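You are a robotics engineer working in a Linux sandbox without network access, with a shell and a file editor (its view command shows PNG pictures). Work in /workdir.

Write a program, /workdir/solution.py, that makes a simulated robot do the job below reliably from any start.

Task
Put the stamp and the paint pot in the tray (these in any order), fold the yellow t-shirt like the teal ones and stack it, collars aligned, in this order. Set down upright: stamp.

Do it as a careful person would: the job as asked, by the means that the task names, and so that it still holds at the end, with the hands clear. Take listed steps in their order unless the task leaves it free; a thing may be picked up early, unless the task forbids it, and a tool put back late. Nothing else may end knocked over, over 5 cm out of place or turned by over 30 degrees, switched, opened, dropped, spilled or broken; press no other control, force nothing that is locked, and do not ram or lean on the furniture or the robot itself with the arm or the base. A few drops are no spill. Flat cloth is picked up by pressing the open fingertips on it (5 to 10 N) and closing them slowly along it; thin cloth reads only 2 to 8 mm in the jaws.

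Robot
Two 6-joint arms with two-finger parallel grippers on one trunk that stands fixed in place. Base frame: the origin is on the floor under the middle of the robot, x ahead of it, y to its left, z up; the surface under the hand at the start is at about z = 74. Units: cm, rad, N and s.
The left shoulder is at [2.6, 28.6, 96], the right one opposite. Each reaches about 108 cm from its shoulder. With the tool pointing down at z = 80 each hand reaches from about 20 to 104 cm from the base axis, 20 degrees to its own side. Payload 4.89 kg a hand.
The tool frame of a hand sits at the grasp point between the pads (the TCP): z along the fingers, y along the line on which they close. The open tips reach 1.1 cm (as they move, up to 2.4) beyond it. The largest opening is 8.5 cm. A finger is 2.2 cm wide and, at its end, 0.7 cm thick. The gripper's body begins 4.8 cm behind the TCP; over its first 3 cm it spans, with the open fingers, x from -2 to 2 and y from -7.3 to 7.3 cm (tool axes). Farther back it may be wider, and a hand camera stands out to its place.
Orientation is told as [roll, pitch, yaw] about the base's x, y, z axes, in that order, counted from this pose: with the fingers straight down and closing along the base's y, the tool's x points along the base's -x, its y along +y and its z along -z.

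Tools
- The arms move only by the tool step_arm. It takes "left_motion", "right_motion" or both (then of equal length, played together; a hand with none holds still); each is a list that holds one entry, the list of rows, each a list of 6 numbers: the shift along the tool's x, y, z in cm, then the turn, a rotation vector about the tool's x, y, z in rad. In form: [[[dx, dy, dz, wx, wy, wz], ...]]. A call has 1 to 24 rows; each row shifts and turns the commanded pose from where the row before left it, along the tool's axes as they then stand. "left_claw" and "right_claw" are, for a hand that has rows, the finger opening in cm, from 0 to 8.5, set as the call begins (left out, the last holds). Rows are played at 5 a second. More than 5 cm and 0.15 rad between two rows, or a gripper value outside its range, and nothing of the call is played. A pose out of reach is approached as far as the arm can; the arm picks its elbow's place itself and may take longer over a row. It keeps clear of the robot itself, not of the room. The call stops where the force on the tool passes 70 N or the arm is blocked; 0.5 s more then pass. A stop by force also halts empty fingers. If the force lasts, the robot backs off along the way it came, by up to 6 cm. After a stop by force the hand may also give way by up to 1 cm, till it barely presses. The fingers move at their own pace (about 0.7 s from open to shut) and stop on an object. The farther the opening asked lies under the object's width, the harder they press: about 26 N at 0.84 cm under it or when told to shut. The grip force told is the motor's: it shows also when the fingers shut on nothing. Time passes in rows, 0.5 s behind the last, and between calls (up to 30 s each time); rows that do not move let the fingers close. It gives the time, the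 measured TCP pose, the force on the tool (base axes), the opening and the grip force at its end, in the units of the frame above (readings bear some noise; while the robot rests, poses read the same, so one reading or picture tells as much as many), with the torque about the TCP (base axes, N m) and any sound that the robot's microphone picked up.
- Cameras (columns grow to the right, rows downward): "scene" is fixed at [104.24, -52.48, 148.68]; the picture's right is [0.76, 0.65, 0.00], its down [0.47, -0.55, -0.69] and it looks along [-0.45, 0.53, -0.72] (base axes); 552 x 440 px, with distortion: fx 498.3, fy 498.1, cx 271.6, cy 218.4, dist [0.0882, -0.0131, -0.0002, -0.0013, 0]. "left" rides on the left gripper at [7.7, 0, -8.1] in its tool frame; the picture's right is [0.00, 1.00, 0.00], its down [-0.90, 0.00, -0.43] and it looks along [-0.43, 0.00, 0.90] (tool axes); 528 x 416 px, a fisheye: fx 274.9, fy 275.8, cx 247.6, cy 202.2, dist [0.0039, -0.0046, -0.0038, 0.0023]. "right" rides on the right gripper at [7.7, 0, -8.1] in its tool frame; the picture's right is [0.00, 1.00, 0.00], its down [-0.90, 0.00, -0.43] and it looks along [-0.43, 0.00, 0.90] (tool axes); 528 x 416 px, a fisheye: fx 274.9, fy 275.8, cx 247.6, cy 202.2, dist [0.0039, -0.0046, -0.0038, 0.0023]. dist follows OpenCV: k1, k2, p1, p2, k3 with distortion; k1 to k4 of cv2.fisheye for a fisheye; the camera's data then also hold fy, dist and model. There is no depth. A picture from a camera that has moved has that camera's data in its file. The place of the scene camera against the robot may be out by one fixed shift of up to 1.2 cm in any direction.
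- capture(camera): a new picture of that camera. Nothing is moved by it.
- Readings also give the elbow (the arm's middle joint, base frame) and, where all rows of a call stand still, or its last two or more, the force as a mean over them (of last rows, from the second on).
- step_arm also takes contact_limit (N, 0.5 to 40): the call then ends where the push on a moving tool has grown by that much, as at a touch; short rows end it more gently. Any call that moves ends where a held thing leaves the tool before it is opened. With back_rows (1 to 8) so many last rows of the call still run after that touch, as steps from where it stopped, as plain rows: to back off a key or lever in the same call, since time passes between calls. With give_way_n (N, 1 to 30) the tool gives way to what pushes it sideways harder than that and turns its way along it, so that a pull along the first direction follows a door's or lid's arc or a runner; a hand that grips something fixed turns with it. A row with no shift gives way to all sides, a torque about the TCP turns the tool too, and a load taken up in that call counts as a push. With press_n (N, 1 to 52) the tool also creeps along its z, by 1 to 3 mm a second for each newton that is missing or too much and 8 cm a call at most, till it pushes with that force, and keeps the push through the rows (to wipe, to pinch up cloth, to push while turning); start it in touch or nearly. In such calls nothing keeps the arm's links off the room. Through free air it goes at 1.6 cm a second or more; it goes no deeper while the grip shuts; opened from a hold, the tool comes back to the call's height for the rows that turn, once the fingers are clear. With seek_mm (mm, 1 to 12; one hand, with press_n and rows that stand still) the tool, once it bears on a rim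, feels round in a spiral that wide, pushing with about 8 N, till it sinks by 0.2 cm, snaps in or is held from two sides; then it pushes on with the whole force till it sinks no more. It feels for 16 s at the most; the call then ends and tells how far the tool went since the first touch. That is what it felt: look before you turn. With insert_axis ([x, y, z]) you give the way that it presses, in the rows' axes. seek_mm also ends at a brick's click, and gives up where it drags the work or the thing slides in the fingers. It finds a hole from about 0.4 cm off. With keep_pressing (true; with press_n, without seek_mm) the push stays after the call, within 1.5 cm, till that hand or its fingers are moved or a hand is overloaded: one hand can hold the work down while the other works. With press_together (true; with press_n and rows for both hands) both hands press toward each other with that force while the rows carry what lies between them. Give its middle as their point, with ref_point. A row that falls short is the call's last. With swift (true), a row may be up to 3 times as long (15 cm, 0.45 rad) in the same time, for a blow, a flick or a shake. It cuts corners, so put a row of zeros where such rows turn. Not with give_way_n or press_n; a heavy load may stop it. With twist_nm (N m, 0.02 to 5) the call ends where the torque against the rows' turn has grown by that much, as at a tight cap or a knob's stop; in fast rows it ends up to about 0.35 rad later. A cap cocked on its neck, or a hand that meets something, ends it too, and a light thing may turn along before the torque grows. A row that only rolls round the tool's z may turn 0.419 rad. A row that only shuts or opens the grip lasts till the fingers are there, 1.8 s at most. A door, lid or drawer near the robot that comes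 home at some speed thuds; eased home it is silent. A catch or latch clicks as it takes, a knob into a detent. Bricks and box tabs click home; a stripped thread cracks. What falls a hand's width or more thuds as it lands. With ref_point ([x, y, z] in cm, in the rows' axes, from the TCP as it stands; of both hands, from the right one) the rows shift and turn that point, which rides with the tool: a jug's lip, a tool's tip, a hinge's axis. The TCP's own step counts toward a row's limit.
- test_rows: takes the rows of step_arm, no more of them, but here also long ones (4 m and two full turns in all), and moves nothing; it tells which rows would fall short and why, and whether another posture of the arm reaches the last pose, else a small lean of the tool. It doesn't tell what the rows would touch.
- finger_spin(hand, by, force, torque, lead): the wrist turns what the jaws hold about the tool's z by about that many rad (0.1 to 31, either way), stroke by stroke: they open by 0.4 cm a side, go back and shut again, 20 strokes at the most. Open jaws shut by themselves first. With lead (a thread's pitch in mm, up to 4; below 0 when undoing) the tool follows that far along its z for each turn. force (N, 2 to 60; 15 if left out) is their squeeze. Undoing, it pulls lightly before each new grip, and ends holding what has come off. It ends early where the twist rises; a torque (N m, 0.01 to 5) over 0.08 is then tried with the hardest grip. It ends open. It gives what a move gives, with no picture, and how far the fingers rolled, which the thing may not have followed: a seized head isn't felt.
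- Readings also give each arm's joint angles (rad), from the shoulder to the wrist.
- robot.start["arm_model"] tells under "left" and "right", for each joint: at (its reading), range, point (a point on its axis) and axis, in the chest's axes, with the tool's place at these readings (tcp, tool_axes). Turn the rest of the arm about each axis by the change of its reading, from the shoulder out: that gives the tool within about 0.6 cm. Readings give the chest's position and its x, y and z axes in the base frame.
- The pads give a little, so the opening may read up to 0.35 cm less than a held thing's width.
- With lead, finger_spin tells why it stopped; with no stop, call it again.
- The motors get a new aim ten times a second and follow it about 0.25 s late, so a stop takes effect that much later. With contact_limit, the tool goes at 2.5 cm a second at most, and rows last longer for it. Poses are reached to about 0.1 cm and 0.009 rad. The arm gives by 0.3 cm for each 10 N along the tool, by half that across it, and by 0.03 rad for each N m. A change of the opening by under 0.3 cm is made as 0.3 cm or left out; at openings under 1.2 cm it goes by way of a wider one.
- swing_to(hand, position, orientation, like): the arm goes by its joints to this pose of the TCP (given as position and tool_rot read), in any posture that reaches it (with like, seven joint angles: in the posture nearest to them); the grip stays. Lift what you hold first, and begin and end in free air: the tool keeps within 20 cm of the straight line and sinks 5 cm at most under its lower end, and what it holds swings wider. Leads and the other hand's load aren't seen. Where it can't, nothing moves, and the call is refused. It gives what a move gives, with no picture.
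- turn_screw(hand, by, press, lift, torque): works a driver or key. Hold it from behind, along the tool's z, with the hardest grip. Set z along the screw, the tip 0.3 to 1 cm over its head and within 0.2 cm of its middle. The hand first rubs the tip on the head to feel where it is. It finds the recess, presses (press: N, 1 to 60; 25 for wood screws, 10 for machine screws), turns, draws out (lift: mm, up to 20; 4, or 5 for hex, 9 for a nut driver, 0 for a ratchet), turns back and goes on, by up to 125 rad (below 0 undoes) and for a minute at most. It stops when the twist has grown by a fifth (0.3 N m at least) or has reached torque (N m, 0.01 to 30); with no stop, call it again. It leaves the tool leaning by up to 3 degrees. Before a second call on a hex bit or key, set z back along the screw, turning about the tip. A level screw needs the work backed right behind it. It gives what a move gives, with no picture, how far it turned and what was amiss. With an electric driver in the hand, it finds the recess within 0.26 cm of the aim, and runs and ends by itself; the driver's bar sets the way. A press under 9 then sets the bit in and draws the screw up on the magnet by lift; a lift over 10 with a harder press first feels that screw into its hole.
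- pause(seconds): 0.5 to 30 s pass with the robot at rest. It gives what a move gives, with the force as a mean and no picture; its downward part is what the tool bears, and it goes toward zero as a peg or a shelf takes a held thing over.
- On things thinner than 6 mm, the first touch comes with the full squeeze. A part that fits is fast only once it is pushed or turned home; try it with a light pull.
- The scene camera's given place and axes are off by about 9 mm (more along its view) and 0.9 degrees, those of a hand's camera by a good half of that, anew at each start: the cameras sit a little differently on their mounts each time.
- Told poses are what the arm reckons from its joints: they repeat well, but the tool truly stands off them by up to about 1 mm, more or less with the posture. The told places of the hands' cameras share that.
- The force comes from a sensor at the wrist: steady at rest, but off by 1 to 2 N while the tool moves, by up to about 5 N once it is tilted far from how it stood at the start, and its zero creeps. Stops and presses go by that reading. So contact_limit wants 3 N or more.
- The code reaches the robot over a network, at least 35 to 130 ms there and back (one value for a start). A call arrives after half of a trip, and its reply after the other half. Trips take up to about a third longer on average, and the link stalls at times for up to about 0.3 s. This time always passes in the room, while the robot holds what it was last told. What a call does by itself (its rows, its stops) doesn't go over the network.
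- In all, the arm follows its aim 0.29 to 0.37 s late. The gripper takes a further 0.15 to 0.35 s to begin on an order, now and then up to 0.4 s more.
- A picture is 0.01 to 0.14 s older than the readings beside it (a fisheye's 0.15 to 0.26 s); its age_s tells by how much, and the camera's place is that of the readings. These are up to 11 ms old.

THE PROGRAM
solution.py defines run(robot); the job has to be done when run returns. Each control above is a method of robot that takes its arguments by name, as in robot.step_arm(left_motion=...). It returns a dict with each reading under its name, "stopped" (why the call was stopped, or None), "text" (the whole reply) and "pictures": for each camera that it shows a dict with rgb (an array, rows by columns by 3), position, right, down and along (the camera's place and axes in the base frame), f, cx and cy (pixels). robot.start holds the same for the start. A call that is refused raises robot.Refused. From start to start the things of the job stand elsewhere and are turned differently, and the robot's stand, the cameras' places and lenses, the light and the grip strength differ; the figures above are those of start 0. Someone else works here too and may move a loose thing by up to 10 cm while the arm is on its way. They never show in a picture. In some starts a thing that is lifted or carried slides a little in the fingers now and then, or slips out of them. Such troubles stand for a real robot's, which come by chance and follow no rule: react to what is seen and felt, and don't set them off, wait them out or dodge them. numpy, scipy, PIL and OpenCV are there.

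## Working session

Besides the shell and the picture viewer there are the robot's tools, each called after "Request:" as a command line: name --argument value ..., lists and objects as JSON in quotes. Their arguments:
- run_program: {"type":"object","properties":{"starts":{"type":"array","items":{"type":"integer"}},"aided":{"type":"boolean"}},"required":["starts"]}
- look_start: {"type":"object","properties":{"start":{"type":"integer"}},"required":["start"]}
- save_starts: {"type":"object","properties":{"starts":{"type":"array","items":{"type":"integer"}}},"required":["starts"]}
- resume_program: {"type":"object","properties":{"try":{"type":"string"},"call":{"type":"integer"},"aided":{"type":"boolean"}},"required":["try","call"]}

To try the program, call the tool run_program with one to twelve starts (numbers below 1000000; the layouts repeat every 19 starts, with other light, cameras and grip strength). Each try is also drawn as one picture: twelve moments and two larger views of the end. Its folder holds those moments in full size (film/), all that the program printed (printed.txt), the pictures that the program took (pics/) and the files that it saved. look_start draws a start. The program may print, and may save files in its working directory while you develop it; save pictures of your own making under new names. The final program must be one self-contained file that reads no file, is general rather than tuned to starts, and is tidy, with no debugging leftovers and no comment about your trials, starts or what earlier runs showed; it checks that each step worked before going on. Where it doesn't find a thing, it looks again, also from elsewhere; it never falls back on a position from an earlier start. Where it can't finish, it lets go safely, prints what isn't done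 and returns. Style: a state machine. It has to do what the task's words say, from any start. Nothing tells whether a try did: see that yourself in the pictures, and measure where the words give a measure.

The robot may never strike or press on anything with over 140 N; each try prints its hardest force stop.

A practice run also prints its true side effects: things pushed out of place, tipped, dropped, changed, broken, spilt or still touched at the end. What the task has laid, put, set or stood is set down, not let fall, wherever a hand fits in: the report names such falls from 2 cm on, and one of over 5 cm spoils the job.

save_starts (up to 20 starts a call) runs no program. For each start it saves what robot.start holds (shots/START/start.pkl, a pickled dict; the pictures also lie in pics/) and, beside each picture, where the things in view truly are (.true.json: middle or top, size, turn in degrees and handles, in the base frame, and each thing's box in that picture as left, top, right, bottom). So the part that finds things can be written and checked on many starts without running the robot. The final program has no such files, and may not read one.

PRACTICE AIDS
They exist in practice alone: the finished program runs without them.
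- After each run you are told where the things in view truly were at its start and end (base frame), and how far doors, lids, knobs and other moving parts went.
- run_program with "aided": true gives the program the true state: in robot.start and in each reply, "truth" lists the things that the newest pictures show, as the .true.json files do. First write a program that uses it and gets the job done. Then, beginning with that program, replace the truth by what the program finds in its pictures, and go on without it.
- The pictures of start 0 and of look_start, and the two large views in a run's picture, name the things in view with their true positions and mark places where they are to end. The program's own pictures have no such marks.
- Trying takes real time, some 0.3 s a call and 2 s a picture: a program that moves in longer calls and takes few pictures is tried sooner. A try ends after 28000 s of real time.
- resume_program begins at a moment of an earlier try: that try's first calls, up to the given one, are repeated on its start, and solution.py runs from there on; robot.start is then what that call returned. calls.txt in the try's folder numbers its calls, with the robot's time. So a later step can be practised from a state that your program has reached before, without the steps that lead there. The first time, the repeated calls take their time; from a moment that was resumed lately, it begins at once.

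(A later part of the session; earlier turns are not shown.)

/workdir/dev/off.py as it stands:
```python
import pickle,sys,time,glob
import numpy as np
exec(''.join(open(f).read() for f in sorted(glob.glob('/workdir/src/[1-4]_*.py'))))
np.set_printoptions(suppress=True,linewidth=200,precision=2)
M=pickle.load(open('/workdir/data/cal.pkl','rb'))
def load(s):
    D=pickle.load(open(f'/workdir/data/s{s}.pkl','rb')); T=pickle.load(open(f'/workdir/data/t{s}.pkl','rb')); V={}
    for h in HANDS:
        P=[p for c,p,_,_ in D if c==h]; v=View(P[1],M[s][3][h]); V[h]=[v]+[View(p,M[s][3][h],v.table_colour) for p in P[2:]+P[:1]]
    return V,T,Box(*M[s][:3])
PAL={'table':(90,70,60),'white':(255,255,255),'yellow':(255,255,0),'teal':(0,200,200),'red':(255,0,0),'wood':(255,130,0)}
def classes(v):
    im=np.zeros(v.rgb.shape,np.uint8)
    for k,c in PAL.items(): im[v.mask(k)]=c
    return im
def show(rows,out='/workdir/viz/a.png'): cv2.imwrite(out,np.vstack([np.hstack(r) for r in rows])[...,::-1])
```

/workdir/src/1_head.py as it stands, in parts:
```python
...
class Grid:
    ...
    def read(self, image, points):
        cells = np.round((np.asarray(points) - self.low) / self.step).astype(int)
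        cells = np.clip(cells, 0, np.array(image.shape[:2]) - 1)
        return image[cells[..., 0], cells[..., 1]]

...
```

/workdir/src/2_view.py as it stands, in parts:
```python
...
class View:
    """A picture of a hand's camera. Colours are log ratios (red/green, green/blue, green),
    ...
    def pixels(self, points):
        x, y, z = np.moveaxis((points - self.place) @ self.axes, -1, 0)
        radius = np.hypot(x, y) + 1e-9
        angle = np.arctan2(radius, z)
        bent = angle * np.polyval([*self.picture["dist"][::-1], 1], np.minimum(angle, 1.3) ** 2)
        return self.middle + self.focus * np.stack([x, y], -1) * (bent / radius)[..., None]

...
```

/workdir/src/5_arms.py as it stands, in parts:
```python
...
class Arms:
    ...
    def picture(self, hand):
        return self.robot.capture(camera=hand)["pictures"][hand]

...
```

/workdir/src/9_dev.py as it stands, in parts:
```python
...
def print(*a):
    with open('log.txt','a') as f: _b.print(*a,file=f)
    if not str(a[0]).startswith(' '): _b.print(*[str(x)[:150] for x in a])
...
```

Request:
run_program --starts '[0,4,7,11,12,16]' --aided true

```text
start 0: the program ran to its end; ended at 83 s after 45 calls; force stops 0; side effects: tee tray was pushed out of place; picture: runs/019_start0/film.png
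truly, at the start (base frame, cm): stamp middle [85.9, -7.9, 77.1], turned 109.0 degrees; tray top [77.3, 10.6, 74.4], turned -85.0 degrees; paint pot middle [76.7, -4.3, 76.7], turned 123.0 degrees; yellow t-shirt middle [88.8, -23.2, 77.0], its own corners (two of the hem, then the upper outer ends) [[81.1, -21.0, 74.2], [87.6, -26.1, 74.5], [87.4, -31.8, 74.1], [83.5, -14.2, 74.1]], the middle of its top edge [98.7, -25.9, 74.9], 18% lying open; tray middle [77.3, 10.6, 75.1], turned -85.0 degrees; folded teal t-shirt middle [87.2, -50.3, 77.1], turned -60.0 degrees; folded teal t-shirt middle [88.4, -50.4, 75.0], turned -62.0 degrees
truly, at the end (base frame, cm): stamp middle [79.8, 28.7, 77.5], turned 166.0 degrees; tray top [75.6, 28.1, 74.4], turned -85.0 degrees; paint pot middle [71.3, 27.6, 77.1], turned 123.0 degrees; yellow t-shirt middle [88.8, -23.2, 77.0], its own corners (two of the hem, then the upper outer ends) [[81.1, -21.0, 74.2], [87.6, -26.1, 74.5], [87.4, -31.8, 74.1], [83.5, -14.2, 74.1]], the middle of its top edge [98.7, -25.9, 74.9], 18% lying open; tray middle [75.6, 28.1, 75.1], turned -85.0 degrees
Not done: the yellow t-shirt is not folded and stacked

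start 4: the program ran to its end; ended at 204 s after 147 calls; force stops 0; side effects: none; picture: runs/019_start4/film.png
truly, at the start (base frame, cm): stamp middle [69.2, 35.3, 77.1], turned 154.0 degrees; tray top [76.0, 62.0, 74.4], turned -90.0 degrees; paint pot middle [85.9, 29.3, 76.7], turned -48.0 degrees; yellow t-shirt middle [79.9, 18.0, 77.0], its own corners (two of the hem, then the upper outer ends) [[72.2, 20.3, 74.2], [78.7, 15.2, 74.5], [78.4, 9.5, 74.1], [74.7, 27.1, 74.1]], the middle of its top edge [89.7, 15.2, 74.9], 18% lying open; folded teal t-shirt middle [86.1, -17.2, 77.1], turned -70.0 degrees; tray middle [76.0, 62.0, 75.1], turned -90.0 degrees; folded teal t-shirt middle [87.4, -17.0, 75.0], turned -73.0 degrees
truly, at the end (base frame, cm): stamp middle [71.6, 62.0, 77.5], turned 168.0 degrees; tray top [76.0, 62.0, 74.4], turned -90.0 degrees; paint pot middle [80.7, 62.0, 77.1], turned -91.0 degrees; yellow t-shirt middle [79.9, 18.0, 77.0], its own corners (two of the hem, then the upper outer ends) [[72.2, 20.3, 74.2], [78.7, 15.2, 74.5], [78.4, 9.5, 74.1], [74.7, 27.1, 74.1]], the middle of its top edge [89.7, 15.2, 74.9], 18% lying open; tray middle [76.0, 62.0, 75.1], turned -90.0 degrees
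check_tray: the tray, the stamp or the paint pot is not seen
check_tray: the tray, the stamp or the paint pot is not seen
check_tray: the tray, the stamp or the paint pot is not seen
check_tray: the tray, the stamp or the paint pot is not seen
check_tray: the tray, the stamp or the paint pot is not seen
check_tray: the tray, the stamp or the paint pot is not seen
check_tray: the tray, the stamp or the paint pot is not seen
check_tray: the tray, the stamp or the paint pot is not seen
check_tray: the tray, the stamp or the paint pot is not seen
check_tray: the tray, the stamp or the paint pot is not seen
check_tray: the tray, the stamp or the paint pot is not seen
check_tray: the tray, the stamp or the paint pot is not seen
check_tray: the tray, the stamp or the paint pot is not seen
check_tray: the tray, the stamp or the paint pot is not seen
Giving up: 'check_tray' was tried 16 times.
Not done: the paint pot is not in the tray; the yellow t-shirt is not folded and stacked

start 7: the program ran to its end; ended at 183 s after 144 calls; force stops 0; side effects: none; picture: runs/019_start7/film.png
truly, at the start (base frame, cm): stamp middle [85.9, -15.2, 77.1], turned 71.0 degrees; tray top [76.0, 22.0, 74.4], turned -90.0 degrees; paint pot middle [71.6, 10.1, 76.7], turned -93.0 degrees; yellow t-shirt middle [83.5, -27.4, 77.0], its own corners (two of the hem, then the upper outer ends) [[75.4, -27.4, 74.2], [83.1, -30.5, 74.5], [84.4, -36.0, 74.1], [75.9, -20.2, 74.1]], the middle of its top edge [93.7, -27.3, 74.9], 18% lying open; folded teal t-shirt middle [73.7, -54.2, 77.1], turned -93.0 degrees; tray middle [76.0, 22.0, 75.1], turned -90.0 degrees; folded teal t-shirt middle [74.6, -55.3, 75.0], turned -96.0 degrees
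truly, at the end (base frame, cm): stamp middle [85.9, -15.2, 77.1], turned 71.0 degrees; tray top [76.0, 22.0, 74.4], turned -90.0 degrees; paint pot middle [71.5, 22.0, 77.1], turned -93.0 degrees; yellow t-shirt middle [83.5, -27.4, 77.0], its own corners (two of the hem, then the upper outer ends) [[75.4, -27.4, 74.2], [83.1, -30.5, 74.5], [84.4, -36.0, 74.1], [75.9, -20.2, 74.1]], the middle of its top edge [93.7, -27.3, 74.9], 18% lying open; tray middle [76.0, 22.0, 75.1], turned -90.0 degrees
check_tray: the tray, the stamp or the paint pot is not seen
check_tray: the tray, the stamp or the paint pot is not seen
check_tray: the tray, the stamp or the paint pot is not seen
check_tray: the tray, the stamp or the paint pot is not seen
check_tray: the tray, the stamp or the paint pot is not seen
check_tray: the tray, the stamp or the paint pot is not seen
check_tray: the tray, the stamp or the paint pot is not seen
check_tray: the tray, the stamp or the paint pot is not seen
check_tray: the tray, the stamp or the paint pot is not seen
check_tray: the tray, the stamp or the paint pot is not seen
check_tray: the tray, the stamp or the paint pot is not seen
check_tray: the tray, the stamp or the paint pot is not seen
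check_tray: the tray, the stamp or the paint pot is not seen
check_tray: the tray, the stamp or the paint pot is not seen
check_tray: the tray, the stamp or the paint pot is not seen
Giving up: 'check_tray' was tried 16 times.
Not done: the paint pot is not in the tray; the stamp is not in the tray; the yellow t-shirt is not folded and stacked

start 11: the program ran to its end; ended at 74 s after 63 calls; force stops 0; side effects: none; picture: runs/019_start11/film.png
truly, at the start (base frame, cm): stamp middle [92.1, -6.8, 77.1], turned 45.0 degrees; tray top [86.0, 12.0, 74.4], turned -90.0 degrees; paint pot middle [75.9, -8.3, 76.7], turned 167.0 degrees; yellow t-shirt middle [84.3, -36.4, 77.0], its own corners (two of the hem, then the upper outer ends) [[77.4, -32.3, 74.2], [82.5, -38.8, 74.5], [80.9, -44.3, 74.1], [81.4, -26.3, 74.1]], the middle of its top edge [93.2, -41.4, 74.9], 18% lying open
truly, at the end (base frame, cm): stamp middle [92.9, 5.2, 77.3], turned 34.0 degrees; tray top [86.0, 12.0, 74.4], turned -90.0 degrees; paint pot middle [75.9, -8.3, 76.7], turned 167.0 degrees; yellow t-shirt middle [84.3, -36.4, 77.0], its own corners (two of the hem, then the upper outer ends) [[77.4, -32.3, 74.2], [82.5, -38.8, 74.5], [80.9, -44.3, 74.1], [81.4, -26.3, 74.1]], the middle of its top edge [93.2, -41.4, 74.9], 18% lying open
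put_away: a move was stopped: stopped in row 9 (left hand): the held thing left the tool; the commanded pose is now the measured one
put_away: the stamp lies on its side
put_away: the stamp lies on its side
put_away: the stamp lies on its side
put_away: the stamp lies on its side
put_away: the stamp lies on its side
put_away: the stamp lies on its side
put_away: the stamp lies on its side
put_away: the stamp lies on its side
put_away: the stamp lies on its side
Giving up: 'put_away' was tried 10 times.
Not done: the paint pot is not in the tray; the stamp is not in the tray; the yellow t-shirt is not folded and stacked

start 12: the program ran to its end; ended at 84 s after 49 calls; force stops 0; side effects: tee tray was pushed out of place; picture: runs/019_start12/film.png
truly, at the start (base frame, cm): stamp middle [67.4, 14.4, 77.1], turned -126.0 degrees; tray top [83.2, 18.1, 74.4], turned 154.0 degrees; paint pot middle [75.5, -3.5, 76.7], turned 86.0 degrees; yellow t-shirt middle [84.9, -14.1, 77.0], its own corners (two of the hem, then the upper outer ends) [[77.2, -11.6, 74.2], [83.6, -16.9, 74.5], [83.1, -22.6, 74.1], [79.9, -4.9, 74.1]], the middle of its top edge [94.6, -17.1, 74.9], 17% lying open; folded teal t-shirt middle [90.5, -41.4, 77.1], turned -98.0 degrees; folded teal t-shirt middle [91.4, -43.0, 75.0], turned -101.0 degrees; tray middle [83.2, 18.1, 75.1], turned 154.0 degrees
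truly, at the end (base frame, cm): stamp middle [94.9, 42.7, 77.5], turned -126.0 degrees; tray top [93.2, 38.6, 74.4], turned 154.0 degrees; paint pot middle [91.2, 34.6, 77.1], turned 115.0 degrees; yellow t-shirt middle [84.9, -14.1, 77.0], its own corners (two of the hem, then the upper outer ends) [[77.2, -11.6, 74.2], [83.6, -16.9, 74.5], [83.1, -22.6, 74.1], [79.9, -4.9, 74.1]], the middle of its top edge [94.6, -17.1, 74.9], 17% lying open
Not done: the yellow t-shirt is not folded and stacked

start 16: the program ran to its end; ended at 82 s after 47 calls; force stops 0; side effects: tee tray was pushed out of place; picture: runs/019_start16/film.png
truly, at the start (base frame, cm): stamp middle [78.8, 8.8, 77.1], turned 14.0 degrees; tray top [79.1, 20.8, 74.4], turned 79.0 degrees; paint pot middle [85.1, 0.6, 76.7], turned 70.0 degrees; yellow t-shirt middle [85.2, -18.9, 77.0], its own corners (two of the hem, then the upper outer ends) [[77.5, -16.9, 74.2], [84.1, -21.8, 74.5], [84.0, -27.5, 74.1], [79.7, -10.0, 74.1]], the middle of its top edge [95.1, -21.4, 74.9], 18% lying open; tray middle [79.1, 20.8, 75.1], turned 79.0 degrees
truly, at the end (base frame, cm): stamp middle [77.0, 33.3, 77.5], turned 15.0 degrees; tray top [81.4, 32.2, 74.4], turned 79.0 degrees; paint pot middle [86.0, 31.3, 77.1], turned 70.0 degrees; yellow t-shirt middle [85.2, -18.9, 77.0], its own corners (two of the hem, then the upper outer ends) [[77.5, -16.9, 74.2], [84.1, -21.8, 74.5], [84.0, -27.5, 74.1], [79.7, -10.0, 74.1]], the middle of its top edge [95.1, -21.4, 74.9], 18% lying open
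Not done: the yellow t-shirt is not folded and stacked
```

```bash
cd /workdir; cat > dev/vv.py <<'E'
import sys
exec(open('/workdir/dev/off.py').read())
def getv(f):
    p,m,c,t=pickle.load(open(f,'rb')); return View(p,m,c),t
def crop(v,c,n=110,k=4):
    u=v.pixels(np.array(c,float)); return [cv2.resize(cv2.getRectSubPix(im,(n,n),tuple(map(float,u))),None,fx=k,fy=k,interpolation=cv2.INTER_CUBIC if j==0 else 0) for j,im in enumerate((v.picture['rgb'],classes(v)))]
E
cat > /tmp/v.py <<'E'
exec(open('/workdir/dev/vv.py').read())
r=[[],[],[],[]]
for s,c,k in((4,(76,62,76),0),(7,(76,22,76),0),(11,(88,8,76),2)):
    fs=sorted(glob.glob(f'runs/019_start{s}/v*.pkl')); 
    for f in (fs[-3:-1] if s!=11 else fs[-4:]):
        v,t=getv(f); a,b=crop(v,c); r[k].append(a); r[k+1].append(b); print(f,v.place)
show(r)
E
python3 /tmp/v.py; cut -c1-170 runs/019_start11/log.txt | head -40; grep -v '^  #' runs/019_start11/printed.txt | head -5; python3 - <<'E'
import pickle,glob
print([t for t in pickle.load(open(sorted(glob.glob('/workdir/runs/019_start11/v*.pkl'))[-1],'rb'))[3] if t['name']=='stamp'])
E
```

```text
runs/019_start4/v139.pkl [ 62.67  52.32 126.1 ]
runs/019_start4/v141.pkl [ 56.54  66.39 128.07]
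runs/019_start7/v136.pkl [ 61.9   11.77 126.76]
runs/019_start7/v138.pkl [ 55.88  25.73 128.69]
runs/019_start11/v049.pkl [ 68.94   5.26 126.45]
runs/019_start11/v053.pkl [ 69.12   5.2  126.43]
runs/019_start11/v057.pkl [ 68.99   5.24 126.37]
runs/019_start11/v061.pkl [ 69.01   5.34 126.38]
 == survey @0 t=0 real 0
  #1 [3 +3.1 r2] l [ 79.9  24.1 116. ] F[ 0.9  0.5 -0.5] g8.52 r [ 79.9 -23.9 116. ] F[ 0.  -0.4 -0.2] g8.52 
  #4 [6 +3.4 r3] l [ 66.  28. 124.] F[ 0.4  0.5 -0.1] g8.52 r [ 66. -28. 124.] F[ 0.3  0.1 -0.3] g8.52 
  #7 [10 +3.3 r2] l [ 80.  26. 116.] F[0.2 0.5 0.2] g8.52 r [ 79.9 -26.  116. ] F[0.2 0.1 0. ] g8.52 
  #10 [14 +4.3 r3] l [ 56.  20. 106.] F[0.  1.3 0.2] g8.52 r [ 83.7 -65.2 112.7] F[-0.2  0.  -0.5] g8.52 
 == check_tray @11 t=14 real 21
  #12 [18 +3.4 r3] l [ 78.5   5.  119.7] F[-0.3  0.  -0.4] g8.52 r [ 55.9 -29.  106.2] F[0.2 0.1 0.2] g8.52 
 == put_away @13 t=18 real 27
  #14 [21 +3.7 r2] l [88.7 -6.1 87.6] F[-0.4  0.9  1.2] g8.52 r [ 56.  -40.  106.1] F[ 0.3  0.6 -0.1] g8.52 
  #16 [23 +1.8 r1] l [90.3 -6.5 84. ] F[0.2 1.  1.4] g5.64 
  #17 [26 +3.1 r2] l [92.5 -7.1 78.5] F[0.5 0.2 1.1] g5.64 contact_limit 
  #18 [28 +2.2 r2] l [92.5 -7.1 78.5] F[0.8 0.1 1.4] g2.91 
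  #19 [31 +2.3 r3] l [91.   8.9 82.2] F[0.  0.5 0. ] g0.0 stopped in row 9 (left hand): the held thing left the tool; the commanded pose is now the 
put_away: a move was stopped: stopped in row 9 (left hand): the held thing left the tool; the commanded pose is now the measured one
  #20 [32 +1.3 r1] l [91.   9.  82.2] F[0.5 0.2 0. ] g3.0 
  #21 [33 +1.1 r1] l [88.2  9.7 88.9] F[-0.2  0.6 -0.2] g3.0 
  #22 [34 +0.9 r1] r [ 56.  -40.  106.1] F[0.4 0.  0. ] g8.52 
 == check_tray @22 t=34 real 39
  #23 [35 +0.9 r1] l [88.2  9.6 89. ] F[0.6 0.5 0.6] g3.0 
  #24 [37 +2.5 r2] l [ 78.5   5.  119.7] F[-0.2  0.9  0.2] g8.52 r [ 55.9 -29.  106.1] F[-0.2 -0.5 -0.1] g8.52 
 == put_away @25 t=37 real 44
put_away: the stamp lies on its side
  #26 [39 +1.6 r1] l [ 78.5   5.  119.6] F[ 0.   0.8 -0.1] g8.52 
  #27 [40 +0.9 r1] r [ 55.9 -29.  106.1] F[-0.2 -0.5  0.1] g8.52 
 == check_tray @27 t=40 real 46
  #28 [41 +1.3 r2] l [ 78.3   5.  119.7] F[0.3 0.9 0. ] g8.52 r [ 55.9 -29.  106.1] F[-0.1 -0.5  0.1] g8.52 
 == put_away @29 t=41 real 50
put_away: the stamp lies on its side
  #30 [43 +1.5 r1] l [ 78.3   5.  119.7] F[ 0.1  0.9 -0.1] g8.52 
  #31 [44 +0.9 r1] r [ 55.9 -29.  106.1] F[-0.1 -0.4  0.3] g8.52 
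 == check_tray @31 t=44 real 51
  #32 [45 +1.3 r1] l [ 78.4   5.1 119.7] F[0.  1.  0.5] g8.52 r [ 55.9 -29.  106.1] F[-0.1 -0.4  0. ] g8.52 
 == put_away @33 t=45 real 55
put_away: the stamp lies on its side
  #34 [46 +1.6 r1] l [ 78.4   5.1 119.7] F[0.1 0.9 0.4] g8.52 
  #35 [47 +0.9 r1] r [ 55.9 -29.  106.1] F[ 0.  -0.3  0. ] g8.52 
 == check_tray @35 t=47 real 56
  #36 [49 +1.3 r1] l [ 78.6   5.  119.7] F[0.3 1.5 0.4] g8.52 r [ 55.9 -29.  106.1] F[ 0.  -0.2 -0.1] g8.52 
 == put_away @37 t=49 real 59
put_away: the stamp lies on its side
put_away: a move was stopped: stopped in row 9 (left hand): the held thing left the tool; the commanded pose is now the measured one
put_away: the stamp lies on its side
put_away: the stamp lies on its side
put_away: the stamp lies on its side
put_away: the stamp lies on its side
[{'name': 'stamp', 'centre': [92.9, 5.2, 77.3], 'size': [5.2, 5.2, 6.3], 'yaw': 34.0, 'tilt': 71, 'foot_top_z': [73.2, 81.4]}]
```

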